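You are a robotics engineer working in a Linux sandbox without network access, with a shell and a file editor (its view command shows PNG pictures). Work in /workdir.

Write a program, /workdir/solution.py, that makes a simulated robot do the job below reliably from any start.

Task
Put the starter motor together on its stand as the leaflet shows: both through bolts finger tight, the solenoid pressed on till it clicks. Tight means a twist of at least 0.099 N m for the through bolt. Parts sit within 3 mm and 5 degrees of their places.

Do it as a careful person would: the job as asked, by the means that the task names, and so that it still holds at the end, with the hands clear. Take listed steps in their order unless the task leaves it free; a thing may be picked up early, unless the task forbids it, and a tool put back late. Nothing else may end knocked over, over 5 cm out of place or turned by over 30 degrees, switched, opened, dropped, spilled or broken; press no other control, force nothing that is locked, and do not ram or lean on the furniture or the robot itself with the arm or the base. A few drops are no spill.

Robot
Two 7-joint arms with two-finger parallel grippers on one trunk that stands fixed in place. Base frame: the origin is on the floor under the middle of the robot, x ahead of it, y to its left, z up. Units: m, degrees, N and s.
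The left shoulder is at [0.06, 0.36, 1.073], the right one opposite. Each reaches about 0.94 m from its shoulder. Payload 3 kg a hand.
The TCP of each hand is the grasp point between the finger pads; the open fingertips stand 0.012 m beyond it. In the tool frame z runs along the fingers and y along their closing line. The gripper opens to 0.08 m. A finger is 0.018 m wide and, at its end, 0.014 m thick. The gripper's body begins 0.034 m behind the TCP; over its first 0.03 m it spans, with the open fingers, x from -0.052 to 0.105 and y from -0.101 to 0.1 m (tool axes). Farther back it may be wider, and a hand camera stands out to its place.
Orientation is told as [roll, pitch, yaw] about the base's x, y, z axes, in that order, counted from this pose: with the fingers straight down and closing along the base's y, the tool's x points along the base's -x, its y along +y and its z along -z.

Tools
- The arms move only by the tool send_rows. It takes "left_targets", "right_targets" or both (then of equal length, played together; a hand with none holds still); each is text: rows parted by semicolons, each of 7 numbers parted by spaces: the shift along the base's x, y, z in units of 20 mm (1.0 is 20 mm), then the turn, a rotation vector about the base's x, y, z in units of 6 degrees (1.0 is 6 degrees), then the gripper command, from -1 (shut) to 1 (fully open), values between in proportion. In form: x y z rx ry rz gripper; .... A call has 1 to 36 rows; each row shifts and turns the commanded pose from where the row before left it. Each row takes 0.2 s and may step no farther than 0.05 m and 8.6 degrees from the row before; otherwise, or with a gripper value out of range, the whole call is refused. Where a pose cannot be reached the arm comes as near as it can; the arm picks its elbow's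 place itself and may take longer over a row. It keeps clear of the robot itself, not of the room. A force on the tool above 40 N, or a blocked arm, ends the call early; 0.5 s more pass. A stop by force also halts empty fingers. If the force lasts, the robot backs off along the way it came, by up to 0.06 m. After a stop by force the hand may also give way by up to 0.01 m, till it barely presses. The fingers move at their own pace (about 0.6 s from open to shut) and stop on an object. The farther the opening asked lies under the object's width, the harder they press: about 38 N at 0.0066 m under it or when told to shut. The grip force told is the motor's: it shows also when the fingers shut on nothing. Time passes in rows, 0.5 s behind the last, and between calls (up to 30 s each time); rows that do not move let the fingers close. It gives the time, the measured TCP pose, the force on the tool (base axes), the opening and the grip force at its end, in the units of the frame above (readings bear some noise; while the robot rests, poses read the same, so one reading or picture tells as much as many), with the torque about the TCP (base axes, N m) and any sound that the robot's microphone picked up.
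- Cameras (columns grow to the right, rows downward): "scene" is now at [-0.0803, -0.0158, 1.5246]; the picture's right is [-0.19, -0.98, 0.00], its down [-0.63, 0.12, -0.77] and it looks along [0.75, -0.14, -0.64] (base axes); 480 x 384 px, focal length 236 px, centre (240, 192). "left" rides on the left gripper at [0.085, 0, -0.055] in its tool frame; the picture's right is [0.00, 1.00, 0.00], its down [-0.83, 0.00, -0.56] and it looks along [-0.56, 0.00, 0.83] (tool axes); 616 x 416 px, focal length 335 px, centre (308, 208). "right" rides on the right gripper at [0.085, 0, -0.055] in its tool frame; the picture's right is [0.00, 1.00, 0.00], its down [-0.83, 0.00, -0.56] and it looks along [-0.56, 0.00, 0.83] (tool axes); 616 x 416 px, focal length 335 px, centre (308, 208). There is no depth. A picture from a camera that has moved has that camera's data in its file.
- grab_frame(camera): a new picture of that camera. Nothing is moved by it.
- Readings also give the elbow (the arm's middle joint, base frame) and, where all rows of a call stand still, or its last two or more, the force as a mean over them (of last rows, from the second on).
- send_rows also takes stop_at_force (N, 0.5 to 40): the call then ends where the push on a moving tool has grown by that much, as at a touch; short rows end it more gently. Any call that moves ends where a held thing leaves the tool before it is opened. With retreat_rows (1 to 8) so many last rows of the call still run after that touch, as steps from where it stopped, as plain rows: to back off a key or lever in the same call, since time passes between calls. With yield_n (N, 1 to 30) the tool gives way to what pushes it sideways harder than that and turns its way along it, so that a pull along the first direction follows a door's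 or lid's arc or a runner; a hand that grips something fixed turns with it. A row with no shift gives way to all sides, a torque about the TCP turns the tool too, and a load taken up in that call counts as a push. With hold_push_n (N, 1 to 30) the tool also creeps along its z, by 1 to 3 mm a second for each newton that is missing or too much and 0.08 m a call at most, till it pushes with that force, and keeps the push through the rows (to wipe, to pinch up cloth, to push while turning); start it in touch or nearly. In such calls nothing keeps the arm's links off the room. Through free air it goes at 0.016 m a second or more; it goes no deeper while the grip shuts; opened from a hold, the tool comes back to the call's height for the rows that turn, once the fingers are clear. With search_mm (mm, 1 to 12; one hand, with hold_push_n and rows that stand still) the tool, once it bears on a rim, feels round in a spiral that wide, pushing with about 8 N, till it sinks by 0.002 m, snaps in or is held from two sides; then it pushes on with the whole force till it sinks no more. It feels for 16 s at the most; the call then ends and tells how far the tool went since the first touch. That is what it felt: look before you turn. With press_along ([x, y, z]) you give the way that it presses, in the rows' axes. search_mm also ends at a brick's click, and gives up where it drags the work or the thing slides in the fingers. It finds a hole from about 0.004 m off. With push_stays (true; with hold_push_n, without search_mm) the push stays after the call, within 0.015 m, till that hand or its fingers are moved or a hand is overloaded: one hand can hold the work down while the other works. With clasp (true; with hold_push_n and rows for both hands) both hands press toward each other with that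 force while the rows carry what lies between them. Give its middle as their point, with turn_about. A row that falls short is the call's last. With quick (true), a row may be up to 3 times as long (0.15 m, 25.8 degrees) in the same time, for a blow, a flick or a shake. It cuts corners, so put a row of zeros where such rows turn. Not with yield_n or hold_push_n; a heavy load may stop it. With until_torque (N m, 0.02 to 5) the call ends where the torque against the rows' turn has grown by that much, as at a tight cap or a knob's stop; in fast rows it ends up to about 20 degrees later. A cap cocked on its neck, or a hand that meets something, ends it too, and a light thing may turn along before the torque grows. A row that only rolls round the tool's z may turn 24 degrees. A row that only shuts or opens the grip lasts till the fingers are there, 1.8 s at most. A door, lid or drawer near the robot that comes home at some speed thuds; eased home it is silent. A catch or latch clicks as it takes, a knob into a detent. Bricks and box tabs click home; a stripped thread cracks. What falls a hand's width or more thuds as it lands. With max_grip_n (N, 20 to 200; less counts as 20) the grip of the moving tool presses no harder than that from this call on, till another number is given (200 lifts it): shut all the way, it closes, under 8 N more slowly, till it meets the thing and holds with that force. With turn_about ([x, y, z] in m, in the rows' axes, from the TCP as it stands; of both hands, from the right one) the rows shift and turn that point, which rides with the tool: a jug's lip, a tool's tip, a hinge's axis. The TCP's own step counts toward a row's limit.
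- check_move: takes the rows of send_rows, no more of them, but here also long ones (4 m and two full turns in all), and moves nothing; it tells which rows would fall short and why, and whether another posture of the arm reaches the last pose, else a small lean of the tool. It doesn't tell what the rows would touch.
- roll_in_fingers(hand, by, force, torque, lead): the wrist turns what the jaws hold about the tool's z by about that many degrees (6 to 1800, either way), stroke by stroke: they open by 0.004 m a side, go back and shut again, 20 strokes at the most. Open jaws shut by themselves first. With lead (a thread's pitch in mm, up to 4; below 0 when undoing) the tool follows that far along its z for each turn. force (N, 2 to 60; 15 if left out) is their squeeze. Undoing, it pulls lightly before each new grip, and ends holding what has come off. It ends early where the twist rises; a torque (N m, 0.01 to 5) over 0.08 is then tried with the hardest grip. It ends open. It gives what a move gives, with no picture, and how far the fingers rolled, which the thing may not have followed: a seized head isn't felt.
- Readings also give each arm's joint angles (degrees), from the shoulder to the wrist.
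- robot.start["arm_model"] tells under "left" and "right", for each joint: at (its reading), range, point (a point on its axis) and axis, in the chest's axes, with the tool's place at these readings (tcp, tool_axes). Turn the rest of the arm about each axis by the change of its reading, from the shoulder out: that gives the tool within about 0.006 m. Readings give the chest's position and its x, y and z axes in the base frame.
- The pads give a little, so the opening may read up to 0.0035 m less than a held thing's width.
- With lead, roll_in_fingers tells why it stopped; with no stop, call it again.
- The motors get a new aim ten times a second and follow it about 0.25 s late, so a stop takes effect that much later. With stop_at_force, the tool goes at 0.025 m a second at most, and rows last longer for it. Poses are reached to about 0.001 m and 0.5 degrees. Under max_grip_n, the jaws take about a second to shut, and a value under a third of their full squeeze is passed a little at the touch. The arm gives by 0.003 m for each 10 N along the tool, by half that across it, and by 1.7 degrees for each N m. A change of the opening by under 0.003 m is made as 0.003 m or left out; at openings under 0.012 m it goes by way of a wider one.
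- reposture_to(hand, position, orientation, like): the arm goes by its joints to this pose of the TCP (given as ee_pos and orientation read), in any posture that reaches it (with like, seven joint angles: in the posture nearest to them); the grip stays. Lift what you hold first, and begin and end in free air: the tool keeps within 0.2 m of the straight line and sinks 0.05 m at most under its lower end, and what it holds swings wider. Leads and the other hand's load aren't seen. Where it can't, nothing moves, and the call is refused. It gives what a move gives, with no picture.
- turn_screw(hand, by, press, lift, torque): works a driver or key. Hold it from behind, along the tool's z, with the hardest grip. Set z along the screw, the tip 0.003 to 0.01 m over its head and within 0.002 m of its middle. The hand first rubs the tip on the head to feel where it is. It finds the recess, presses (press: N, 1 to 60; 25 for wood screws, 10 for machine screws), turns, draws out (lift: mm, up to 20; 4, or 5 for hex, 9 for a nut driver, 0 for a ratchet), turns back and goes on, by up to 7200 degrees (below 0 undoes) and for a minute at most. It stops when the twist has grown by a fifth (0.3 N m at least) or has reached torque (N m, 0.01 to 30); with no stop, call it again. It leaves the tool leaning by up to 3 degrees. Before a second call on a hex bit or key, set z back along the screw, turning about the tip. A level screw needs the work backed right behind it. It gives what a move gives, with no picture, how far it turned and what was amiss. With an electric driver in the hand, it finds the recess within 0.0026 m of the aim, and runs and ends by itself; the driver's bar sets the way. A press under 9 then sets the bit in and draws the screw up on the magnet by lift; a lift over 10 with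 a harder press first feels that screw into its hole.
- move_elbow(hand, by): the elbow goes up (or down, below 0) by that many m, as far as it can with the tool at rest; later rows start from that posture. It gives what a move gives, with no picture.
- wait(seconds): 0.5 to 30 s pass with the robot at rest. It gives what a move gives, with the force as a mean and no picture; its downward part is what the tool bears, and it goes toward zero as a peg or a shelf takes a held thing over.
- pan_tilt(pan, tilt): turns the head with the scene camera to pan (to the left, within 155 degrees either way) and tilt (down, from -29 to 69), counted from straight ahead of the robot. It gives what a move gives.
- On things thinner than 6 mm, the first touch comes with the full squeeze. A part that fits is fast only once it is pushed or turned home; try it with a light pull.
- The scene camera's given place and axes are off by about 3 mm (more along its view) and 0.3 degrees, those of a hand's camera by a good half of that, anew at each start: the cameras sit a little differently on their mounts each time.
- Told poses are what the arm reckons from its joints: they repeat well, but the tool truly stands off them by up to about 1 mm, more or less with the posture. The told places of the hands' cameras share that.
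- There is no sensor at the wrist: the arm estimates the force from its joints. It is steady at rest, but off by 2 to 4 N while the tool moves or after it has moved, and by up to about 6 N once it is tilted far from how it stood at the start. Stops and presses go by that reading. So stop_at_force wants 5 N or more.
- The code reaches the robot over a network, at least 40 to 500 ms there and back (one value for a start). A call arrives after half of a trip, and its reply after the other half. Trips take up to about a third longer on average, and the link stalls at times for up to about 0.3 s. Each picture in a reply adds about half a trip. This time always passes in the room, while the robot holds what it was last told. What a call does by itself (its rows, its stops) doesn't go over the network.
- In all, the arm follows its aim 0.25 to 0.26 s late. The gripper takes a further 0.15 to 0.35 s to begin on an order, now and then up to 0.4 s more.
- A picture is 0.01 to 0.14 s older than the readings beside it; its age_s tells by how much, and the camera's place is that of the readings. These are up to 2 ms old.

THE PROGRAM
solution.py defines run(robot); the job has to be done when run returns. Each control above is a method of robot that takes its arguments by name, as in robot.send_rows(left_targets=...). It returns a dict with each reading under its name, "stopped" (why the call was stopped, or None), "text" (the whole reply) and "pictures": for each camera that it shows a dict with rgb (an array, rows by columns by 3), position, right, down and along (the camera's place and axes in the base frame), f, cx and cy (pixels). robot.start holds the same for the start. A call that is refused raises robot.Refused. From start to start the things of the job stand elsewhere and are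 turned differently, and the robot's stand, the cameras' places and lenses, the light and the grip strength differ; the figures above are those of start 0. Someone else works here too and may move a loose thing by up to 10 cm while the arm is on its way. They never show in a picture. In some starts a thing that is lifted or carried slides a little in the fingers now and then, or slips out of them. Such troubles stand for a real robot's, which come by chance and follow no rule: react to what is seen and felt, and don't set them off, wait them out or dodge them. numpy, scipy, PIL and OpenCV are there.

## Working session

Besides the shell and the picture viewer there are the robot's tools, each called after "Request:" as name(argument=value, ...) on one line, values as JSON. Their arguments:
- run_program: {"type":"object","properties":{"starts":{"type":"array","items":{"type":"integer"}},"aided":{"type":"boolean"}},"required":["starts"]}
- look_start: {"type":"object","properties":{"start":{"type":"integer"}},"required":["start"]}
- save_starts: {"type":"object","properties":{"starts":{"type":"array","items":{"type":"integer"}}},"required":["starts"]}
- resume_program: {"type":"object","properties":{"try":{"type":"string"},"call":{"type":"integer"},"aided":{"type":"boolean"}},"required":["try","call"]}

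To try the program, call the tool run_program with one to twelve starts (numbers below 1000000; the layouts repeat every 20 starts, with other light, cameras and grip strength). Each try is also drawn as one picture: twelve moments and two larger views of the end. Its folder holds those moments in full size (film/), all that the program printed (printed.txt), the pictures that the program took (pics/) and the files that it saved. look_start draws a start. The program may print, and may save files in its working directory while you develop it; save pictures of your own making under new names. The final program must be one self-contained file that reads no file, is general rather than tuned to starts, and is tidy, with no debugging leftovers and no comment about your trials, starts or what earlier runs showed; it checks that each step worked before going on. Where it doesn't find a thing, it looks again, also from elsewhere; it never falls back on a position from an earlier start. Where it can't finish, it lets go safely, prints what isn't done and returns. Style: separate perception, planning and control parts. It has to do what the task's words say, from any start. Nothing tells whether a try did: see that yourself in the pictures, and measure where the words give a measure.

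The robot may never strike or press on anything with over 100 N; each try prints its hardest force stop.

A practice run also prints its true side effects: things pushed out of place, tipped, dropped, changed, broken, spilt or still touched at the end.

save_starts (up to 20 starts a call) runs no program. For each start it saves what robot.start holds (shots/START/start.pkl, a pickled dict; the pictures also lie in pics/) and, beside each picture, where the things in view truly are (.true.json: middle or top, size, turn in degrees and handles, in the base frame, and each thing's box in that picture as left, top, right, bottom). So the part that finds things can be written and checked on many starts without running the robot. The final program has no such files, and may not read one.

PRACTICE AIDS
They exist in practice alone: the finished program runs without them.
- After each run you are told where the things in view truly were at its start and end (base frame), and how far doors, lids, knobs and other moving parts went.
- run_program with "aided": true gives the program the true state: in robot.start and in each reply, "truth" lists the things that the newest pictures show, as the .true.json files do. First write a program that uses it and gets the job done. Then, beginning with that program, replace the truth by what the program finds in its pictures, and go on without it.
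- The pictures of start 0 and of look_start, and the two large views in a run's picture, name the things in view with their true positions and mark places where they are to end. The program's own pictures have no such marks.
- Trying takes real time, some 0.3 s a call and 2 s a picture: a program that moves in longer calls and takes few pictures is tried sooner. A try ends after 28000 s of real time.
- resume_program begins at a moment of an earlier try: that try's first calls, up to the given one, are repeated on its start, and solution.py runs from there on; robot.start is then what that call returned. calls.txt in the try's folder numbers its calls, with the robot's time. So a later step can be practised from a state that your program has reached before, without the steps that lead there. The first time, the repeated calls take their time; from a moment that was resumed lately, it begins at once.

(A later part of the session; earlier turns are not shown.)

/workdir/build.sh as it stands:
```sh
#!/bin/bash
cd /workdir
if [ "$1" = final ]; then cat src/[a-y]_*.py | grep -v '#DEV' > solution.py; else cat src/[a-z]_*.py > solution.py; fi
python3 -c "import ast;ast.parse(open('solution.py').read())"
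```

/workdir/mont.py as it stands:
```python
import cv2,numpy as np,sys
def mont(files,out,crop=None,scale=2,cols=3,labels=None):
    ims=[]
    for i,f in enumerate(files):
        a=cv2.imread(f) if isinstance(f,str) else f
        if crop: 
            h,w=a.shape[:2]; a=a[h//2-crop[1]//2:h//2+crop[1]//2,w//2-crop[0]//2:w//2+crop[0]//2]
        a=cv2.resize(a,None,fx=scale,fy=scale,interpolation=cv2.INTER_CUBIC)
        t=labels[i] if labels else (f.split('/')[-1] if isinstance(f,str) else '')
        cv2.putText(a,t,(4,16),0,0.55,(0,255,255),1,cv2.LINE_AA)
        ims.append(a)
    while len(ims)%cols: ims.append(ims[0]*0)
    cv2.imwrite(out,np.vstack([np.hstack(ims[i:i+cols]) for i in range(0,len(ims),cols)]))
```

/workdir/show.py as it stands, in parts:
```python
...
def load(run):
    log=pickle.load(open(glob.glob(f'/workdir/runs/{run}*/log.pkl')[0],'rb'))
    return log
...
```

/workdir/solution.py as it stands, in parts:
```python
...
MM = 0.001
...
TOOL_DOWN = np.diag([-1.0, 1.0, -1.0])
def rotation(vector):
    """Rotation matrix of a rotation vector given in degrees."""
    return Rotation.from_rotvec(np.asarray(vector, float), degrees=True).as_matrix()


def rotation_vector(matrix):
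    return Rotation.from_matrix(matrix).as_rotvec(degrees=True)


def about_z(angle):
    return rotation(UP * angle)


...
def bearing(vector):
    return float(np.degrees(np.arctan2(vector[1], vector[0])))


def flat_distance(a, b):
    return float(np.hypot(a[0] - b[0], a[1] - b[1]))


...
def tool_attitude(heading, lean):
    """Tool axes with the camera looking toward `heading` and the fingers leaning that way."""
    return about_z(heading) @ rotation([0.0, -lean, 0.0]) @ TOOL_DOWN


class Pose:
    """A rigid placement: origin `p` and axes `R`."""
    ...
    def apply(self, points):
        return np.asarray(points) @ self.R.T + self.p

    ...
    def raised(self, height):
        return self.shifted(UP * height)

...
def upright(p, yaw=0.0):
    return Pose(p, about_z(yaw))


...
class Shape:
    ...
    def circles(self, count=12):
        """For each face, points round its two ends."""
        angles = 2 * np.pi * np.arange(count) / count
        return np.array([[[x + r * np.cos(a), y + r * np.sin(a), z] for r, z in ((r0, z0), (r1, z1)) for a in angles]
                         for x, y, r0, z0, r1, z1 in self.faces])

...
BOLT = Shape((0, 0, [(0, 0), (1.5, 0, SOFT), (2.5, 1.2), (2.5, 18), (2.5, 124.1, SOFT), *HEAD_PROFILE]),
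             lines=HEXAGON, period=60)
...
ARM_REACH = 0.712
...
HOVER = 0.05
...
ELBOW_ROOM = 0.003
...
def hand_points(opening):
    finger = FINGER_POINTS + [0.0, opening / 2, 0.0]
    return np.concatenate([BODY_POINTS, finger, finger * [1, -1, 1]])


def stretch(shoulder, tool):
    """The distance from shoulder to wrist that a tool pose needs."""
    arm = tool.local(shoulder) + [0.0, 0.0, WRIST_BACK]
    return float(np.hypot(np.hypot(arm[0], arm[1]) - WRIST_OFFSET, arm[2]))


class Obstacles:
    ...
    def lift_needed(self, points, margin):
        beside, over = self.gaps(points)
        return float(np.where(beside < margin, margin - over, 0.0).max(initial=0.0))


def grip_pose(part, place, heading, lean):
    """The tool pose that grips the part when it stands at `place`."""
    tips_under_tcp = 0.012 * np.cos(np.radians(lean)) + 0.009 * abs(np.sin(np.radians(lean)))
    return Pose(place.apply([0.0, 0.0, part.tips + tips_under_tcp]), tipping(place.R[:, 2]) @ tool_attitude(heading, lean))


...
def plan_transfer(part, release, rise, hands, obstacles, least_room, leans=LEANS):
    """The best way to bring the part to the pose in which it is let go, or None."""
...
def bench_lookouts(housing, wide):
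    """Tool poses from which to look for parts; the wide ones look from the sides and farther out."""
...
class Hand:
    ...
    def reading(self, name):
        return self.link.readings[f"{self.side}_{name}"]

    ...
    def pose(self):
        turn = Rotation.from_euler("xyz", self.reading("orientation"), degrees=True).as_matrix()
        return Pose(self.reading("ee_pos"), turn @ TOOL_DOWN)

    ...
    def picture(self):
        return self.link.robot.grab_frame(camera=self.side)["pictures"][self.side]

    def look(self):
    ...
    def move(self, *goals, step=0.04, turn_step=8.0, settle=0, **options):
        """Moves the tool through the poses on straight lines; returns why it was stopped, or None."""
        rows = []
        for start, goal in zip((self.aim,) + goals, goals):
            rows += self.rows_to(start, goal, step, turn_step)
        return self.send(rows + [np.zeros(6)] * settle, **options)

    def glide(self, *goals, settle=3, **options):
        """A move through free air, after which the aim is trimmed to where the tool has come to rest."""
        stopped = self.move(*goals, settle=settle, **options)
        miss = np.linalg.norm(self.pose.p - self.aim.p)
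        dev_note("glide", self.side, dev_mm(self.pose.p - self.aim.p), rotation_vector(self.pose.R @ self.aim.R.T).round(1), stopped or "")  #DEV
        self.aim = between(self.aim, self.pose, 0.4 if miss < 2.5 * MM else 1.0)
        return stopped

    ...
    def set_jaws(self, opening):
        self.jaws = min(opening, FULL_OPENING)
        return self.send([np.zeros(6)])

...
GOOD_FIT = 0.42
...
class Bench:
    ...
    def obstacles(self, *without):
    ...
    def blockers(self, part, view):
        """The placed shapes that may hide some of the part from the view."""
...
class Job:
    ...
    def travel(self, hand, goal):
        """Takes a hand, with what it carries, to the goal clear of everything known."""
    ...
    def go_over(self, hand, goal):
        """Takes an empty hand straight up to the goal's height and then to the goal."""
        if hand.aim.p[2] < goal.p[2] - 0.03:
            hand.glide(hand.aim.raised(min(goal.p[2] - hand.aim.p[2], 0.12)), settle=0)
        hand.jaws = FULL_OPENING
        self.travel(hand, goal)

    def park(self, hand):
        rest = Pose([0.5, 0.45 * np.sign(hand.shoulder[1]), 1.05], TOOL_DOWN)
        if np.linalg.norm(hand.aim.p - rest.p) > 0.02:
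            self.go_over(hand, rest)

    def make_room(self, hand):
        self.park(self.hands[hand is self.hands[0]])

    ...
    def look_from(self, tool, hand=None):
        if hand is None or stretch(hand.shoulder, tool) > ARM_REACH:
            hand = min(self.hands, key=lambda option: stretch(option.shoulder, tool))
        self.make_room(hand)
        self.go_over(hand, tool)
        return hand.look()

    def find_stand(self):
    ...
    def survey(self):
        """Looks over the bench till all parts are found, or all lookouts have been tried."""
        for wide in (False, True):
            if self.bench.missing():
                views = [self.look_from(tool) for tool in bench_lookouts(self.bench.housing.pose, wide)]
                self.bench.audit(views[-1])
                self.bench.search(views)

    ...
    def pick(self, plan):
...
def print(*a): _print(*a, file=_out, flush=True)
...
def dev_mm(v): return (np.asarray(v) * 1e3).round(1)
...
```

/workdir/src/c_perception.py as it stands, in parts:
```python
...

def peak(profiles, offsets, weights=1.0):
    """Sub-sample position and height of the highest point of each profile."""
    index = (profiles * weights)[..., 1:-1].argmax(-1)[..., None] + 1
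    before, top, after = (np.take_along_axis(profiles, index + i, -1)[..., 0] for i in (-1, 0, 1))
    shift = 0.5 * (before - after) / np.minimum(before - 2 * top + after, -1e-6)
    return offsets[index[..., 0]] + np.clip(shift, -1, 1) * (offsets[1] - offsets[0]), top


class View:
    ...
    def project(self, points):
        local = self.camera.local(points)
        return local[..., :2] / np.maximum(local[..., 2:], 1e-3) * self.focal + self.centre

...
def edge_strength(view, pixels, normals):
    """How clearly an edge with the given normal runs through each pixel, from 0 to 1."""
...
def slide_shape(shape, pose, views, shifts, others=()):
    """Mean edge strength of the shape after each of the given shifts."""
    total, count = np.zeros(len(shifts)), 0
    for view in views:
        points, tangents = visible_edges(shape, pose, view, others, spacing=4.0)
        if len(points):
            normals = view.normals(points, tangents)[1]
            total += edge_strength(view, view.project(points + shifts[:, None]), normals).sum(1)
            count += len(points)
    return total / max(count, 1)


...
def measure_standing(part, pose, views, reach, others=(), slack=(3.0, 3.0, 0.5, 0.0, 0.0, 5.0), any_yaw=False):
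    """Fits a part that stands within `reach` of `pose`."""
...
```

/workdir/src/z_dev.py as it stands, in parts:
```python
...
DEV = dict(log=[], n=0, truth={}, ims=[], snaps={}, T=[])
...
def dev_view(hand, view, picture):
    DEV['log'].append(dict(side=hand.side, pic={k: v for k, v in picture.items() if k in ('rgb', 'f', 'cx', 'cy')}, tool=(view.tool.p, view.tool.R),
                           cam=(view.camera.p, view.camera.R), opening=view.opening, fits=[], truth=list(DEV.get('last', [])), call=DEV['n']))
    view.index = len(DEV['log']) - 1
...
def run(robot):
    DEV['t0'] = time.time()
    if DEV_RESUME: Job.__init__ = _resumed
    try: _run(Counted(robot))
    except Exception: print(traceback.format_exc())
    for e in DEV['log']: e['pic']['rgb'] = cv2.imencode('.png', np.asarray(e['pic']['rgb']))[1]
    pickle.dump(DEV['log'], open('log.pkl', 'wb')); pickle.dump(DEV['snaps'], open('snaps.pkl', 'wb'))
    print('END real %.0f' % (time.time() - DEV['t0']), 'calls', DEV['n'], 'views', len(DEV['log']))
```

View /workdir/v/a.png

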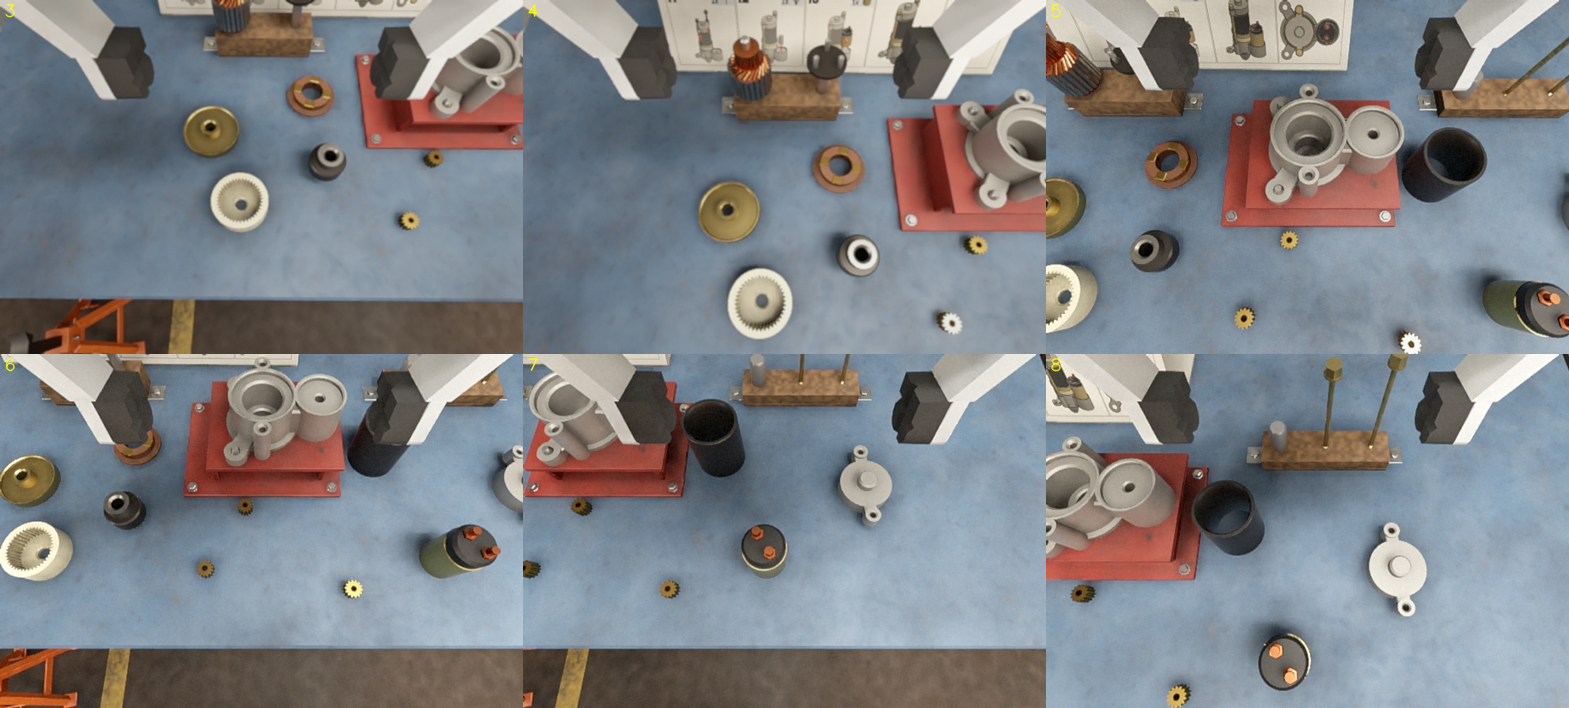

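```bash
cd /workdir && python3 - <<'E'
import pickle
m=pickle.load(open('shots/0/start.pkl','rb'))['arm_model']
for s in m: print(s,{k:v for k,v in m[s].items()})
E
./build.sh; cat >> solution.py <<'E'

def _run(robot):
    job=Job(robot); L,R=job.hands
    for h in job.hands: job.park(h)
    def go(h,goal,step=.04):
        st=h.move(goal,step=step,settle=2)
        print(h.side,'miss',dev_mm(h.pose.p-goal.p),rotation_vector(h.pose.R@goal.R.T).round(1),st,h.reading('joint angles'),h.reading('elbow'),h.force)
        return st
    def shot(n):
        p=robot.grab_frame(camera='scene')['pictures']['scene']
    M=np.array([.6,0.,1.08])
    def att(side,tilt,roll): return rotation([-side*tilt,0,0])@about_z(roll)@TOOL_DOWN
    for name,tl,rl,tr,rr,off,jl,jr in [('face',90,0,90,90,0.0,.06,.06),('face2',90,90,90,0,0.0,.06,.03),('vee',60,-90,60,90,.03,.05,.05),('vee2',45,-90,45,90,.03,.05,.05)]:
        print('==',name)
        a=Pose(M,att(1,tl,rl)); b=Pose(M-off*att(-1,tr,rr)[:,2],att(-1,tr,rr))
        L.jaws,R.jaws=jl,jr
        go(L,a@Pose([0,0,-.08])); go(R,b@Pose([0,0,-.1])); go(L,a)
        for back in (.05,.02,0.):
            if go(R,b@Pose([0,0,-back]),.01): break
        shot(name)
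        go(R,b@Pose([0,0,-.1])); go(L,a@Pose([0,0,-.08]))
        for h in job.hands: go(h,Pose([.55,.3*np.sign(h.shoulder[1]),1.1],TOOL_DOWN))
E
```

```text
left {'at': [6.66, -7.18, 6.57, 129.2, 0.96, 57.84, 12.63], 'range': [[-164.0, 164.0], [-99.0, 99.0], [-164.0, 164.0], [6.0, 174.0], [-164.0, 164.0], [-33.0, 179.0], [-209.0, 119.0]], 'point': [[0.06, 0.36, 0.0], [0.06, 0.36, 0.0], [0.0208, 0.3646, 0.3135], [0.1005, 0.3458, 0.3238], [0.4604, 0.2635, 0.1898], [0.4604, 0.2635, 0.1898], [0.5464, 0.2441, 0.0829]], 'axis': [[0.0, 0.0, -1.0], [0.1159, 0.9933, 0.0], [0.1241, -0.0145, -0.9922], [0.228, 0.9736, 0.0143], [-0.8268, 0.1858, 0.5309], [0.2193, 0.9757, 0.0001], [-0.0016, 0.0003, 1.0]], 'slides': [False, False, False, False, False, False, False], 'tcp': [0.5466, 0.2441, -0.0171], 'tool_axes': [[-1.0, 0.0006, -0.0016], [0.0006, 1.0, -0.0003], [0.0016, -0.0003, -1.0]]}
right {'at': [-46.9, -20.0, 0.2, 144.78, 0.07, 55.18, -46.75], 'range': [[-164.0, 164.0], [-99.0, 99.0], [-164.0, 164.0], [6.0, 174.0], [-164.0, 164.0], [-33.0, 179.0], [-209.0, 119.0]], 'point': [[0.06, -0.36, 0.0], [0.06, -0.36, 0.0], [-0.0139, -0.2811, 0.2969], [0.0393, -0.3375, 0.3252], [0.2878, -0.6014, 0.1739], [0.2878, -0.6014, 0.1739], [0.3481, -0.6656, 0.067]], 'axis': [[0.0, 0.0, 1.0], [0.7301, 0.6833, 0.0], [-0.2337, 0.2497, 0.9397], [0.7278, 0.6858, -0.0012], [0.5628, -0.5983, -0.5704], [0.7283, 0.6852, -0.0002], [0.0004, -0.0007, -1.0]], 'slides': [False, False, False, False, False, False, False], 'tcp': [0.3482, -0.6657, -0.033], 'tool_axes': [[-1.0, 0.0, -0.0004], [0.0, 1.0, -0.0007], [0.0004, -0.0007, -1.0]]}
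```

Request:
run_program(starts=[0], aided=true)

```text
start 0: the program ran to its end; ended at 113 s after 46 calls; force stops 0; side effects: none; picture: runs/019_start0/film.png
truly, at the start (base frame, m): pinion drive middle [0.632, 0.039, 0.763], turned -73.0 degrees; ring gear middle [0.625, 0.135, 0.752], turned -65.0 degrees; planet carrier middle [0.86, 0.06, 0.79], turned -90.0 degrees; planet gear middle [0.647, -0.058, 0.746], turned -114.0 degrees; planet gear middle [0.646, -0.137, 0.746], turned -81.0 degrees; gear cover middle [0.759, 0.185, 0.749], turned -62.0 degrees; armature middle [0.86, 0.14, 0.798], turned -90.0 degrees; field yoke middle [0.79, -0.313, 0.774], turned -78.0 degrees; brush holder middle [0.754, 0.044, 0.748], turned -117.0 degrees; end cover middle [0.727, -0.399, 0.755], turned -88.0 degrees; through bolt middle [0.857, -0.36, 0.812], turned -90.0 degrees; through bolt middle [0.863, -0.415, 0.812], turned -90.0 degrees; solenoid middle [0.651, -0.316, 0.777], turned -65.0 degrees
truly, at the end (base frame, m): pinion drive middle [0.632, 0.039, 0.763], turned -73.0 degrees; ring gear middle [0.625, 0.135, 0.752], turned -65.0 degrees; planet carrier middle [0.86, 0.06, 0.79], turned -90.0 degrees; planet gear middle [0.647, -0.058, 0.746], turned -114.0 degrees; planet gear middle [0.646, -0.137, 0.746], turned -81.0 degrees; planet gear middle [0.592, -0.172, 0.746], turned -63.0 degrees; gear cover middle [0.759, 0.185, 0.749], turned -62.0 degrees; armature middle [0.86, 0.14, 0.798], turned -90.0 degrees; field yoke middle [0.79, -0.313, 0.774], turned -78.0 degrees; brush holder middle [0.754, 0.044, 0.748], turned -117.0 degrees; end cover middle [0.727, -0.399, 0.755], turned -88.0 degrees; solenoid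 plunger middle [0.86, -0.305, 0.77], turned -90.0 degrees; through bolt middle [0.857, -0.36, 0.812], turned -90.0 degrees; through bolt middle [0.863, -0.415, 0.812], turned -90.0 degrees; solenoid middle [0.651, -0.316, 0.777], turned -65.0 degrees; starter nose housing middle [0.77, -0.142, 0.79], turned -90.0 degrees
```

```bash
cd /workdir && grep -v glide runs/019_start0/out.txt | cut -c1-330; ls runs/019_start0/pics | tail -5
```

```text
== face
left miss [0.5 0.1 0.4] [0.2 0.2 0.3] None [12.0, 13.9, -3.5, 121.6, 96.8, 84.3, -45.5] [0.2129, 0.332, 1.3599] [-2.1  0.6 -0.3]
right miss [ 0.3 -0.1  0.1] [ 0.  -0.  -0.3] None [-1.7, 13.7, 8.6, 122.2, 93.6, 83.9, -136.1] [0.2141, -0.3521, 1.361] [2.1 0.3 2.3]
left miss [-0.1  0.3 -0.1] [0.2 0.2 0.3] None [16.8, 16.5, 1.1, 117.7, 102.5, 76.8, -45.5] [0.2211, 0.3099, 1.3529] [-1.2 -1.2 -2.6]
right miss [ 0.6 -0.5  0.4] [ 0.  -0.  -0.3] None [1.6, 15.0, 11.3, 120.4, 97.3, 79.0, -136.2] [0.2189, -0.3393, 1.3572] [ 0.9 -0.4  1.9]
right miss [ 0.6 -0.3  0.2] [ 0.  -0.  -0.3] None [3.6, 16.2, 12.9, 118.8, 99.3, 76.1, -136.3] [0.2238, -0.3311, 1.3539] [1.2 0.  0. ]
right miss [ 0.4 -0.5  0.5] [ 0.  -0.  -0.4] None [5.0, 17.1, 13.8, 117.5, 100.5, 74.1, -136.3] [0.227, -0.3259, 1.352] [ 0.7 -0.9 -0.8]
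right miss [0.4 0.1 0.4] [ 0.  -0.   0.1] None [-2.0, 13.9, 8.9, 121.9, 93.3, 84.0, -135.9] [0.2151, -0.3527, 1.3602] [0.9 0.4 0.4]
left miss [0.3 0.2 0.7] [ 0.2  0.1 -0. ] None [11.2, 13.9, -2.7, 121.5, 96.5, 84.3, -45.5] [0.214, 0.334, 1.36] [-2.3 -1.3  1.2]
left miss [0.4 0.4 1.6] [-0.1 -0.1 -0.1] None [7.5, -10.5, -0.6, 126.0, 0.0, 64.4, 6.8] [0.0829, 0.3578, 1.399] [ 0.9 -2.3  0.3]
right miss [ 1.6  0.  -0.6] [-0.1  0.   0. ] None [-17.9, -11.1, 23.6, 125.9, 4.8, 64.4, 3.2] [0.0831, -0.333, 1.398] [1.4 0.2 0.6]
== face2
left miss [-0.4 -1.1  1.3] [-0.   0.   0.2] None [5.5, 13.8, 3.6, 121.7, 95.9, 83.0, 44.2] [0.2139, 0.3399, 1.36] [ 0.4  0.9 -2.8]
right miss [ 1.7  0.4 -0.4] [-0.1  0.  -0.3] None [-15.0, 14.8, 22.9, 121.9, 91.4, 80.6, -46.1] [0.217, -0.3689, 1.3588] [1.3 0.7 0.8]
left miss [-0.3 -0.7  1.3] [-0.   0.   0.2] None [10.5, 16.7, 8.0, 117.6, 101.4, 75.3, 44.1] [0.224, 0.3181, 1.3521] [-1.2 -1.3 -1.3]
right miss [ 1.3  0.5 -0.9] [-0.1  0.  -0.2] None [-11.2, 16.5, 25.3, 120.1, 94.7, 75.6, -46.4] [0.2249, -0.3569, 1.3549] [ 0.8 -0.9  0.7]
right miss [ 1.4  0.8 -0.7] [-0.1  0.  -0.2] None [-8.9, 17.8, 26.7, 118.4, 96.5, 72.5, -46.6] [0.2309, -0.3489, 1.351] [ 0.6 -0.3  0.3]
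right miss [ 0.9  0.7 -0.4] [-0.1  0.  -0.2] None [-7.3, 18.8, 27.6, 117.1, 97.7, 70.4, -46.7] [0.235, -0.344, 1.349] [1.1 0.2 0.6]
right miss [ 1.   1.1 -0.7] [-0.1  0.  -0.2] None [-14.6, 14.8, 22.6, 121.9, 91.4, 80.7, -46.1] [0.2171, -0.3679, 1.359] [0.4 1.3 0.8]
left miss [-0.5 -0.8  1.6] [-0.   0.   0.2] None [4.9, 13.8, 4.2, 121.7, 95.8, 82.9, 44.2] [0.2138, 0.3409, 1.3599] [-0.2  0.5 -0.8]
left miss [-0.1 -0.5  1.2] [ 0.  -0.1  0.1] None [6.4, -10.6, 0.6, 126.0, 0.1, 64.5, 7.1] [0.0832, 0.357, 1.3991] [ 3.3 -2.1  1.4]
right miss [1.8 0.3 0.1] [-0.1  0.   0. ] None [-17.3, -11.0, 23.0, 125.7, 4.6, 64.6, 3.4] [0.0829, -0.333, 1.3981] [ 0.9 -0.6  0.7]
== vee
left miss [0.5 0.1 0.6] [-0.1  0.   0. ] None [28.3, 4.3, -13.1, 117.1, 70.7, 63.6, -112.5] [0.161, 0.327, 1.3819] [ 2.   0.1 -0.4]
right miss [ 1.8  0.2 -0.3] [ 0.1  0.1 -0.1] None [1.3, 1.5, 9.2, 117.1, 66.8, 67.7, -111.0] [0.1501, -0.345, 1.387] [ 0.7 -0.4  1.1]
left miss [ 0.7 -0.2  0.1] [-0.1  0.1  0. ] None [31.6, 10.8, -8.8, 114.4, 76.5, 56.7, -114.4] [0.185, 0.2981, 1.368] [ 1.1 -0.6 -1.2]
right miss [1.3 0.8 0.1] [ 0.1  0.1 -0.1] None [4.2, 4.5, 11.9, 117.0, 69.3, 61.9, -111.8] [0.164, -0.335, 1.382] [ 1.  -1.5  1.4]
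right miss [ 1.   0.8 -0.4] [ 0.1  0.1 -0.2] None [5.9, 6.7, 13.4, 116.5, 70.8, 58.4, -112.5] [0.1741, -0.3288, 1.3769] [ 1.4 -1.6  1.3]
right miss [ 1.7  0.8 -0.5] [ 0.1  0.1 -0.1] None [7.0, 8.5, 14.3, 115.7, 71.7, 56.2, -112.8] [0.1831, -0.3241, 1.374] [ 2.3 -0.4  1.2]
right miss [ 1.6  0.2 -0.1] [ 0.1  0.1 -0.2] None [1.2, 1.4, 9.3, 117.2, 66.8, 67.6, -111.0] [0.1489, -0.3451, 1.3871] [ 1.2 -0.2  0.8]
left miss [-0.1  0.   0.1] [-0.1  0.1  0. ] None [27.2, 4.3, -12.0, 117.2, 70.7, 63.4, -112.5] [0.161, 0.3282, 1.382] [ 1.1 -2.6 -1.1]
left miss [0.1 0.3 0.6] [ 0.   0.1 -0.1] None [8.9, -10.5, -1.9, 126.0, -0.3, 64.5, 7.1] [0.0841, 0.3591, 1.3989] [ 0.6 -1.2 -0.6]
right miss [0.6 0.1 0.1] [-0.1 -0.1 -0. ] None [-18.1, -11.4, 23.7, 125.9, 4.9, 64.5, 3.1] [0.0809, -0.332, 1.398] [1.5 0.1 0.9]
== vee2
left miss [-1.   0.   0.8] [ 0.1 -0.1  0.2] None [24.9, 3.0, -5.0, 113.0, 51.6, 58.2, -96.2] [0.1522, 0.3251, 1.3839] [ 0.  -1.3  0.4]
right miss [ 0.6  0.6 -0.2] [ 0.1  0.1 -0.1] None [-0.1, 0.2, 15.9, 111.5, 49.3, 64.0, -95.1] [0.1411, -0.3379, 1.389] [ 0.2 -0.6  1.1]
left miss [-0.5  0.1  0.3] [ 0.1 -0.1  0.3] None [27.7, 9.8, -1.6, 112.4, 56.0, 50.1, -98.4] [0.1799, 0.2989, 1.3699] [ 1.   0.2 -0.8]
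right miss [ 0.8  0.4 -1.2] [ 0.   0.1 -0.1] None [2.3, 3.6, 18.1, 112.8, 50.4, 57.5, -95.7] [0.157, -0.3301, 1.384] [-0.2 -2.1  2.5]
right miss [ 0.9  0.7 -0.7] [ 0.1  0.1 -0.1] None [3.9, 6.0, 19.3, 112.9, 51.0, 53.7, -95.9] [0.1682, -0.325, 1.3791] [-0.2 -0.9  2.3]
right miss [ 0.1  0.8 -1. ] [ 0.1  0.1 -0.1] None [4.9, 7.7, 20.1, 113.0, 51.4, 51.2, -96.1] [0.1769, -0.3222, 1.3759] [ 0.9 -0.8  1.2]
right miss [ 0.6  0.3 -0.4] [ 0.   0.1 -0.2] None [0.0, 0.2, 15.8, 111.5, 49.3, 63.9, -95.1] [0.1401, -0.3379, 1.3891] [1.4 0.4 0.6]
left miss [-0.6  0.2  0.4] [ 0.1 -0.1  0.2] None [24.2, 3.0, -4.3, 113.0, 51.6, 58.2, -96.2] [0.153, 0.3251, 1.3842] [ 0.3 -0.2 -0.6]
left miss [0.  0.8 0.6] [-0.1 -0.   0.2] None [12.1, -10.6, -4.9, 126.1, -0.9, 64.4, 7.8] [0.0841, 0.362, 1.3989] [ 2.1 -3.  -0.8]
right miss [1.2 0.3 0.1] [0.1 0.  0.2] None [-14.7, -11.0, 20.5, 125.8, 4.3, 64.5, 3.4] [0.0829, -0.3359, 1.3981] [0.5 0.6 0.5]
END real 86 calls 46 views 0
027_scene.png
042_scene.json
042_scene.png
057_scene.json
057_scene.png
```

```bash
cd /workdir && python3 -c "
from mont import mont;import glob
f=sorted(glob.glob('runs/019_start0/pics/*scene.png'))[1:]
mont(f,'v/a.png',(300,200),2.4,2)"
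```

```text
(no output)
```

View /workdir/v/a.png

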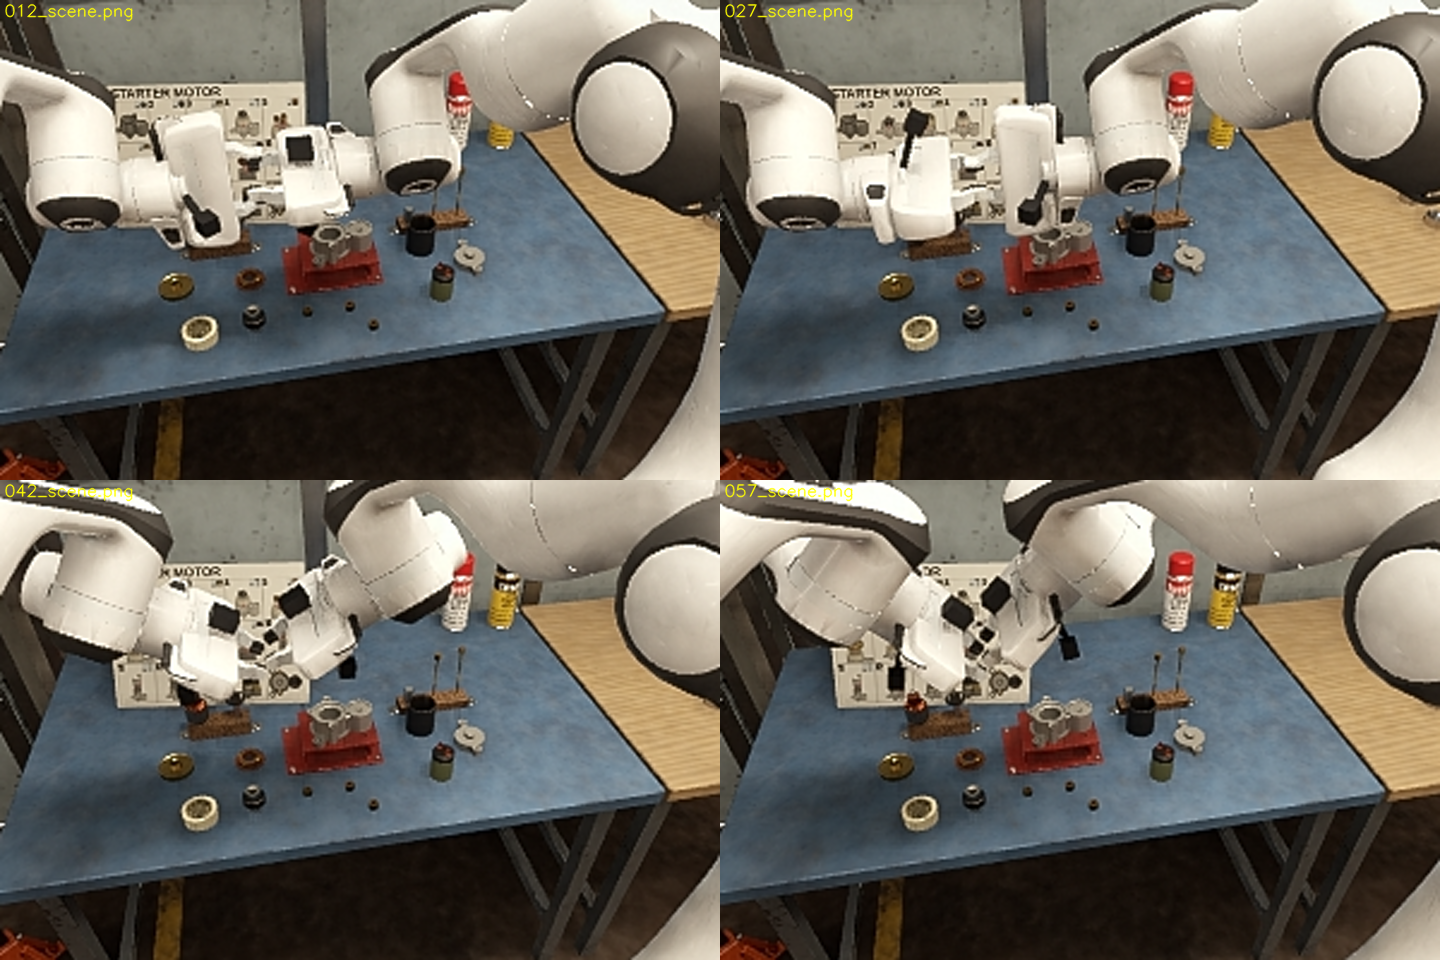

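```bash
cd /workdir && python3 - <<'E'
import re
def sub(f,a,b):
    s=open(f).read(); assert s.count(a)==1,(f,a,s.count(a)); open(f,'w').write(s.replace(a,b))
sub('src/c_perception.py','''            total += edge_strength(view, view.project(points + shifts[:, None]), normals).sum(1)
''','''            total += np.concatenate([edge_strength(view, view.project(points + some[:, None]), normals).sum(1)
                                     for some in batches(shifts, len(points))])
''')
sub('src/c_perception.py','''def peak(''','''def batches(items, size):
    """The items in lots that fit into memory when each one takes `size` samples."""
    return np.array_split(items, len(items) * size // 100000 + 1)


def peak(''')
sub('src/z_dev.py',"pic={k: v for k, v in picture.items() if k in ('rgb', 'f', 'cx', 'cy')}","pic={k: cv2.imencode('.png', np.asarray(v))[1] if k == 'rgb' else v for k, v in picture.items() if k in ('rgb', 'f', 'cx', 'cy')}")
sub('src/z_dev.py',"    for e in DEV['log']: e['pic']['rgb'] = cv2.imencode('.png', np.asarray(e['pic']['rgb']))[1]\n","")
E
cat > dropdata.py <<'E'

def _run(robot):
    job=Job(robot); b=job.bench; job.find_stand(); job.survey()
    rng=np.random.default_rng(int(abs(job.link.robot.start['left_ee_pos'][0])*1e4)); cases=[]
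    order=[b.parts[i] for i in rng.permutation(15)]
    seen={}
    for part in order:
        if part.pose is None: continue
        print('=====',part.name)
        try:
            keep=[(p,p.pose) for p in b.parts if not p.installed and p.pose is not None]
            for p in b.parts:
                if p is not part and p.pose is None: p.pose=upright([2,2,0])
            base=part.base; old=part.base,part.seat
            part.base,part.seat=b.housing,np.array([0,0,.02])
            plan=plan_transfer(part,upright([.70,part.pose.p[1]*.7,.87]),.02,job.hands,b.obstacles(part),ELBOW_ROOM)
            if plan is None: print('no plan'); continue
            hand=plan.hand; job.make_room(hand)
            job.go_over(hand, grip_pose(part, part.pose, plan.pick_heading, plan.lean).raised(HOVER))
            view=hand.look(); tilt = 3.0 if part.shape is BOLT else 1.0 if part.rack else 0.0
            fit=measure_standing(part, part.pose, [view], 12 * MM, b.blockers(part, view),(3.0, 3.0, 0.4, tilt, tilt, 5.0), any_yaw=True)
            if fit.support<GOOD_FIT: print('not there'); continue
            part.pose=fit.pose; job.pick(plan)
            hand.glide(hand.aim.raised(.03),settle=0)
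            P=np.array([rng.uniform(.64,.78),np.clip(part.pose.p[1]+rng.uniform(-.1,.1),-.42,.22),0])
            R=rotation([*rng.uniform(-35,35,1),rng.uniform(-35,10),0])@hand.aim.R
            goal=Pose([P[0],P[1],.74+part.tips+rng.uniform(.06,.13)],R)
            pts=np.concatenate([hand_points(.08),job.load.held.apply(part.shape.circles().reshape(-1,3))])
            goal=goal.raised(b.obstacles(part).lift_needed(goal.apply(pts),.02))
            job.travel(hand,goal); job.load=None; hand.set_jaws(.08); hand.glide(hand.aim.raised(.05))
        except Setback as s:
            print('setback',s); job.load=None; hand.set_jaws(.08)
            if not isinstance(s,Dropped): hand.glide(hand.aim.raised(.05)); continue
        known=[(p.name,p.pose.p,p.pose.R) for p in b.known(part) if not getattr(p,'fallen',0)]
        before=dict(seen); n0=len(DEV['log']); T={}
        for tool in bench_lookouts(b.housing.pose,False):
            job.look_from(tool)
            for t in DEV['last']: T[t['name'],tuple(np.round(t['centre'],2))]=t
        c=[t for t in T.values() if t['name']==part.name and all(np.linalg.norm(np.array(t['centre'])-q.pose.apply(q.shape.middle))>.008 for q in b.known(part) if q.name==part.name)]
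        part.fallen=1
        if not c: print('LOST'); part.pose=upright([2,2,0]); continue
        t=c[0]; print('  TRUTH',t); C=np.array(t['centre'])
        part.pose=upright(C-part.shape.middle)
        hand=min(job.hands,key=lambda h:flat_distance(h.shoulder,C)); job.make_room(hand)
        for off in (-60,0,60):
            for lean in (0,10,20,30):
                R=tool_attitude(bearing(C-hand.shoulder)+off,lean); tool=Pose(C-R@[-.01,0,.13],R)
                tool=tool.raised(b.obstacles().lift_needed(tool.apply(hand_points(.08)),.03))
                if stretch(hand.shoulder,tool)<ARM_REACH: job.go_over(hand,tool); hand.look(); break
        cases.append(dict(name=part.name,truth=t,all=list(T.values()),views=(n0,len(DEV['log'])),known=known))
        pickle.dump(cases,open('cases.pkl','wb'))
E
./build.sh; cat dropdata.py >> solution.py
```

```text
(no output)
```

Request:
run_program(starts=[21,27,35,36,37,38], aided=true)

```text
start 21: the program ran to its end; ended at 890 s after 428 calls; force stops 0; side effects: none; picture: runs/020_start21/film.png
truly, at the start (base frame, m): pinion drive middle [0.601, 0.001, 0.763], turned -85.0 degrees; ring gear middle [0.617, 0.12, 0.752], turned -104.0 degrees; planet carrier middle [0.86, 0.06, 0.79], turned -90.0 degrees; planet gear middle [0.684, -0.182, 0.746], turned -69.0 degrees; planet gear middle [0.713, 0.003, 0.746], turned -109.0 degrees; planet gear middle [0.625, -0.086, 0.746], turned -107.0 degrees; gear cover middle [0.74, 0.162, 0.749], turned -97.0 degrees; armature middle [0.86, 0.14, 0.798], turned -90.0 degrees; field yoke middle [0.707, -0.296, 0.774], turned -115.0 degrees; brush holder middle [0.778, 0.04, 0.748], turned -95.0 degrees; end cover middle [0.715, -0.404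, 0.755], turned -107.0 degrees; solenoid plunger middle [0.86, -0.305, 0.77], turned -90.0 degrees; through bolt middle [0.857, -0.36, 0.812], turned -90.0 degrees; through bolt middle [0.863, -0.415, 0.812], turned -90.0 degrees; solenoid middle [0.579, -0.297, 0.777], turned -77.0 degrees; starter nose housing middle [0.77, -0.142, 0.79], turned -90.0 degrees
truly, at the end (base frame, m): pinion drive middle [0.603, 0.048, 0.763], turned -98.0 degrees; ring gear middle [0.672, 0.137, 0.752], turned -105.0 degrees; planet carrier middle [0.86, 0.06, 0.79], turned -90.0 degrees; planet gear middle [0.662, 0.089, 0.746], turned 52.0 degrees; planet gear middle [0.766, 0.09, 0.748], turned 179.0 degrees; planet gear middle [0.626, -0.079, 0.746], turned -107.0 degrees; gear cover middle [0.721, 0.155, 0.762], turned -91.0 degrees; armature middle [0.86, 0.14, 0.798], turned -90.0 degrees; field yoke middle [0.734, -0.333, 0.77], turned -96.0 degrees; brush holder middle [0.751, 0.027, 0.748], turned -94.0 degrees; end cover middle [0.705, -0.466, 0.755], turned -132.0 degrees; solenoid plunger middle [0.724, -0.278, 0.75], turned 50.0 degrees; through bolt middle [0.61, -0.27, 0.745], turned 179.0 degrees; through bolt middle [0.672, -0.427, 0.745], turned -56.0 degrees; solenoid middle [0.58, -0.296, 0.777], turned -78.0 degrees; starter nose housing middle [0.77, -0.142, 0.79], turned -90.0 degrees

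start 27: the program ran to its end; ended at 818 s after 381 calls; force stops 0; side effects: st planet0 on the floor; picture: runs/020_start27/film.png
truly, at the start (base frame, m): pinion drive middle [0.658, -0.001, 0.763], turned -93.0 degrees; ring gear middle [0.608, 0.111, 0.752], turned -111.0 degrees; planet carrier middle [0.86, 0.06, 0.79], turned -90.0 degrees; planet gear middle [0.664, -0.083, 0.746], turned -53.0 degrees; planet gear middle [0.623, -0.093, 0.746], turned -104.0 degrees; planet gear middle [0.602, -0.129, 0.746], turned -116.0 degrees; gear cover middle [0.748, 0.172, 0.749], turned -105.0 degrees; armature middle [0.86, 0.14, 0.798], turned -90.0 degrees; field yoke middle [0.729, -0.278, 0.774], turned -68.0 degrees; brush holder middle [0.748, 0.008, 0.748], turned -123.0 degrees; end cover middle [0.735, -0.439, 0.755], turned -99.0 degrees; solenoid plunger middle [0.86, -0.305, 0.77], turned -90.0 degrees; through bolt middle [0.857, -0.36, 0.812], turned -90.0 degrees; through bolt middle [0.863, -0.415, 0.812], turned -90.0 degrees; solenoid middle [0.624, -0.296, 0.777], turned -118.0 degrees; starter nose housing middle [0.77, -0.142, 0.79], turned -90.0 degrees
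truly, at the end (base frame, m): pinion drive middle [0.615, 0.014, 0.76], turned -145.0 degrees; ring gear middle [0.568, 0.105, 0.752], turned -114.0 degrees; planet carrier middle [0.86, 0.06, 0.79], turned -102.0 degrees; planet gear middle [0.603, -0.067, 0.746], turned -143.0 degrees; planet gear middle [0.689, -0.072, 0.748], turned -149.0 degrees; gear cover middle [0.737, 0.349, 0.749], turned -120.0 degrees; armature middle [0.63, 0.069, 0.763], turned -149.0 degrees; field yoke middle [0.732, -0.427, 0.77], turned -73.0 degrees; brush holder middle [0.809, 0.022, 0.748], turned -78.0 degrees; end cover middle [0.748, -0.483, 0.755], turned -98.0 degrees; solenoid plunger middle [0.741, -0.224, 0.75], turned -90.0 degrees; through bolt middle [0.62, -0.378, 0.745], turned -147.0 degrees; solenoid middle [0.721, -0.349, 0.762], turned -97.0 degrees; starter nose housing middle [0.77, -0.142, 0.79], turned -90.0 degrees

start 35: the program ran to its end; ended at 1065 s after 503 calls; force stops 0; side effects: st bolt0 on the floor; picture: runs/020_start35/film.png
truly, at the start (base frame, m): pinion drive middle [0.674, 0.026, 0.763], turned -104.0 degrees; ring gear middle [0.589, 0.136, 0.752], turned -79.0 degrees; planet carrier middle [0.86, 0.06, 0.79], turned -90.0 degrees; planet gear middle [0.603, -0.008, 0.746], turned -74.0 degrees; planet gear middle [0.635, -0.055, 0.746], turned -67.0 degrees; planet gear middle [0.671, -0.11, 0.746], turned -117.0 degrees; gear cover middle [0.741, 0.199, 0.749], turned -78.0 degrees; armature middle [0.86, 0.14, 0.798], turned -90.0 degrees; field yoke middle [0.739, -0.308, 0.774], turned -115.0 degrees; brush holder middle [0.766, 0.026, 0.748], turned -101.0 degrees; end cover middle [0.615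, -0.385, 0.755], turned -59.0 degrees; solenoid plunger middle [0.86, -0.305, 0.77], turned -90.0 degrees; through bolt middle [0.857, -0.36, 0.812], turned -90.0 degrees; through bolt middle [0.863, -0.415, 0.812], turned -90.0 degrees; solenoid middle [0.638, -0.26, 0.777], turned -107.0 degrees; starter nose housing middle [0.77, -0.142, 0.79], turned -90.0 degrees
truly, at the end (base frame, m): pinion drive middle [0.619, -0.034, 0.76], turned -121.0 degrees; ring gear middle [0.693, 0.068, 0.752], turned -79.0 degrees; planet carrier middle [0.621, 0.021, 0.755], turned -73.0 degrees; planet gear middle [0.661, -0.046, 0.746], turned -65.0 degrees; planet gear middle [0.638, -0.061, 0.746], turned -66.0 degrees; planet gear middle [0.678, -0.193, 0.748], turned -37.0 degrees; gear cover middle [0.655, 0.221, 0.749], turned -84.0 degrees; armature middle [0.71, 0.183, 0.763], turned -86.0 degrees; field yoke middle [0.618, -0.199, 0.774], turned 56.0 degrees; brush holder middle [0.805, 0.054, 0.748], turned -101.0 degrees; end cover middle [0.741, -0.419, 0.755], turned -22.0 degrees; solenoid plunger middle [0.71, -0.357, 0.75], turned -14.0 degrees; through bolt middle [0.681, -0.368, 0.745], turned -27.0 degrees; solenoid middle [0.752, -0.304, 0.762], turned -171.0 degrees; starter nose housing middle [0.77, -0.142, 0.79], turned -90.0 degrees; leaflet middle [1.027, -0.021, 0.873], turned -87.0 degrees

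start 36: the program ran to its end; ended at 1094 s after 480 calls; force stops 0; side effects: st armature on the floor; picture: runs/020_start36/film.png
truly, at the start (base frame, m): pinion drive middle [0.653, 0.049, 0.763], turned -119.0 degrees; ring gear middle [0.629, 0.169, 0.752], turned -74.0 degrees; planet carrier middle [0.86, 0.06, 0.79], turned -90.0 degrees; planet gear middle [0.608, -0.08, 0.746], turned -104.0 degrees; planet gear middle [0.634, -0.25, 0.746], turned -82.0 degrees; planet gear middle [0.678, -0.274, 0.746], turned -124.0 degrees; gear cover middle [0.771, 0.173, 0.749], turned -72.0 degrees; armature middle [0.86, 0.14, 0.798], turned -90.0 degrees; field yoke middle [0.754, -0.262, 0.774], turned -85.0 degrees; brush holder middle [0.756, 0.059, 0.748], turned -99.0 degrees; end cover middle [0.656, -0.419, 0.755], turned -88.0 degrees; solenoid plunger middle [0.86, -0.305, 0.77], turned -90.0 degrees; through bolt middle [0.857, -0.36, 0.812], turned -90.0 degrees; through bolt middle [0.863, -0.415, 0.812], turned -90.0 degrees; solenoid middle [0.67, -0.188, 0.777], turned -80.0 degrees
truly, at the end (base frame, m): pinion drive middle [0.649, 0.031, 0.763], turned -117.0 degrees; ring gear middle [0.722, 0.127, 0.752], turned -71.0 degrees; planet carrier middle [0.86, 0.06, 0.79], turned -90.0 degrees; planet gear middle [0.676, -0.071, 0.748], turned 96.0 degrees; gear cover middle [0.66, 0.173, 0.749], turned -72.0 degrees; armature middle [0.781, -0.47, 0.023], turned 36.0 degrees; field yoke middle [0.775, -0.261, 0.774], turned -89.0 degrees; brush holder middle [0.763, 0.016, 0.748], turned -98.0 degrees; end cover middle [0.748, -0.348, 0.755], turned -66.0 degrees; solenoid middle [0.788, -0.127, 0.849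], turned -91.0 degrees; starter nose housing middle [0.77, -0.142, 0.79], turned -90.0 degrees; leaflet middle [1.059, 0.103, 0.873], turned -78.0 degrees

start 37: the program ran to its end; ended at 785 s after 410 calls; force stops 0; side effects: none; picture: runs/020_start37/film.png
truly, at the start (base frame, m): pinion drive middle [0.593, 0.008, 0.763], turned -60.0 degrees; ring gear middle [0.601, 0.176, 0.752], turned -94.0 degrees; planet carrier middle [0.86, 0.06, 0.79], turned -90.0 degrees; planet gear middle [0.622, -0.086, 0.746], turned -108.0 degrees; planet gear middle [0.655, -0.021, 0.746], turned -110.0 degrees; planet gear middle [0.663, -0.256, 0.746], turned -100.0 degrees; gear cover middle [0.778, 0.191, 0.749], turned -79.0 degrees; armature middle [0.86, 0.14, 0.798], turned -90.0 degrees; field yoke middle [0.754, -0.305, 0.774], turned -107.0 degrees; brush holder middle [0.76, 0.043, 0.748], turned -72.0 degrees; end cover middle [0.77, -0.407, 0.755], turned -110.0 degrees; solenoid plunger middle [0.86, -0.305, 0.77], turned -90.0 degrees; through bolt middle [0.857, -0.36, 0.812], turned -90.0 degrees; through bolt middle [0.863, -0.415, 0.812], turned -90.0 degrees; solenoid middle [0.633, -0.329, 0.777], turned -120.0 degrees; starter nose housing middle [0.77, -0.142, 0.79], turned -90.0 degrees
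truly, at the end (base frame, m): pinion drive middle [0.782, 0.013, 0.76], turned -1.0 degrees; ring gear middle [0.582, 0.177, 0.752], turned -92.0 degrees; planet carrier middle [0.717, -0.054, 0.757], turned 99.0 degrees; planet gear middle [0.646, -0.036, 0.748], turned -30.0 degrees; planet gear middle [0.7, 0.014, 0.746], turned -110.0 degrees; planet gear middle [0.663, -0.256, 0.746], turned -100.0 degrees; gear cover middle [0.657, 0.258, 0.749], turned 89.0 degrees; armature middle [0.838, 0.205, 0.763], turned 163.0 degrees; field yoke middle [0.794, -0.354, 0.774], turned -82.0 degrees; brush holder middle [0.752, 0.083, 0.748], turned -64.0 degrees; end cover middle [0.797, -0.417, 0.755], turned -128.0 degrees; solenoid plunger middle [0.74, -0.445, 0.75], turned -5.0 degrees; through bolt middle [0.755, -0.429, 0.746], turned -174.0 degrees; through bolt middle [0.73, -0.396, 0.745], turned -11.0 degrees; solenoid middle [0.667, -0.368, 0.762], turned -100.0 degrees; starter nose housing middle [0.77, -0.142, 0.79], turned -90.0 degrees

start 38: the program ran to its end; ended at 948 s after 484 calls; force stops 0; side effects: st drive on the floor; picture: runs/020_start38/film.png
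truly, at the start (base frame, m): pinion drive middle [0.666, 0.067, 0.763], turned -94.0 degrees; ring gear middle [0.609, 0.149, 0.752], turned -68.0 degrees; planet carrier middle [0.86, 0.06, 0.79], turned -90.0 degrees; planet gear middle [0.617, -0.017, 0.746], turned -92.0 degrees; planet gear middle [0.682, -0.008, 0.746], turned -68.0 degrees; planet gear middle [0.68, -0.267, 0.746], turned -125.0 degrees; gear cover middle [0.763, 0.199, 0.749], turned -62.0 degrees; armature middle [0.86, 0.14, 0.798], turned -90.0 degrees; field yoke middle [0.779, -0.281, 0.774], turned -60.0 degrees; brush holder middle [0.765, 0.015, 0.748], turned -73.0 degrees; end cover middle [0.659, -0.386, 0.755], turned -124.0 degrees; solenoid plunger middle [0.86, -0.305, 0.77], turned -90.0 degrees; through bolt middle [0.857, -0.36, 0.812], turned -90.0 degrees; through bolt middle [0.863, -0.415, 0.812], turned -90.0 degrees; solenoid middle [0.606, -0.236, 0.777], turned -56.0 degrees; starter nose housing middle [0.77, -0.142, 0.79], turned -90.0 degrees
truly, at the end (base frame, m): ring gear middle [0.732, 0.039, 0.756], turned 109.0 degrees; planet carrier middle [0.621, 0.142, 0.755], turned 50.0 degrees; planet gear middle [0.736, -0.015, 0.748], turned 82.0 degrees; planet gear middle [0.68, -0.267, 0.746], turned -125.0 degrees; gear cover middle [0.914, 0.28, 0.749], turned -101.0 degrees; armature middle [0.712, 0.154, 0.763], turned -84.0 degrees; field yoke middle [0.746, -0.32, 0.774], turned -54.0 degrees; brush holder middle [0.781, 0.009, 0.748], turned -63.0 degrees; end cover middle [0.791, -0.401, 0.755], turned 139.0 degrees; solenoid plunger middle [0.622, -0.133, 0.75], turned -22.0 degrees; through bolt middle [0.664, -0.341, 0.745], turned -134.0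 degrees; through bolt middle [0.763, -0.455, 0.745], turned 89.0 degrees; solenoid middle [0.749, -0.304, 0.827], turned -43.0 degrees; starter nose housing middle [0.77, -0.142, 0.79], turned -90.0 degrees
```

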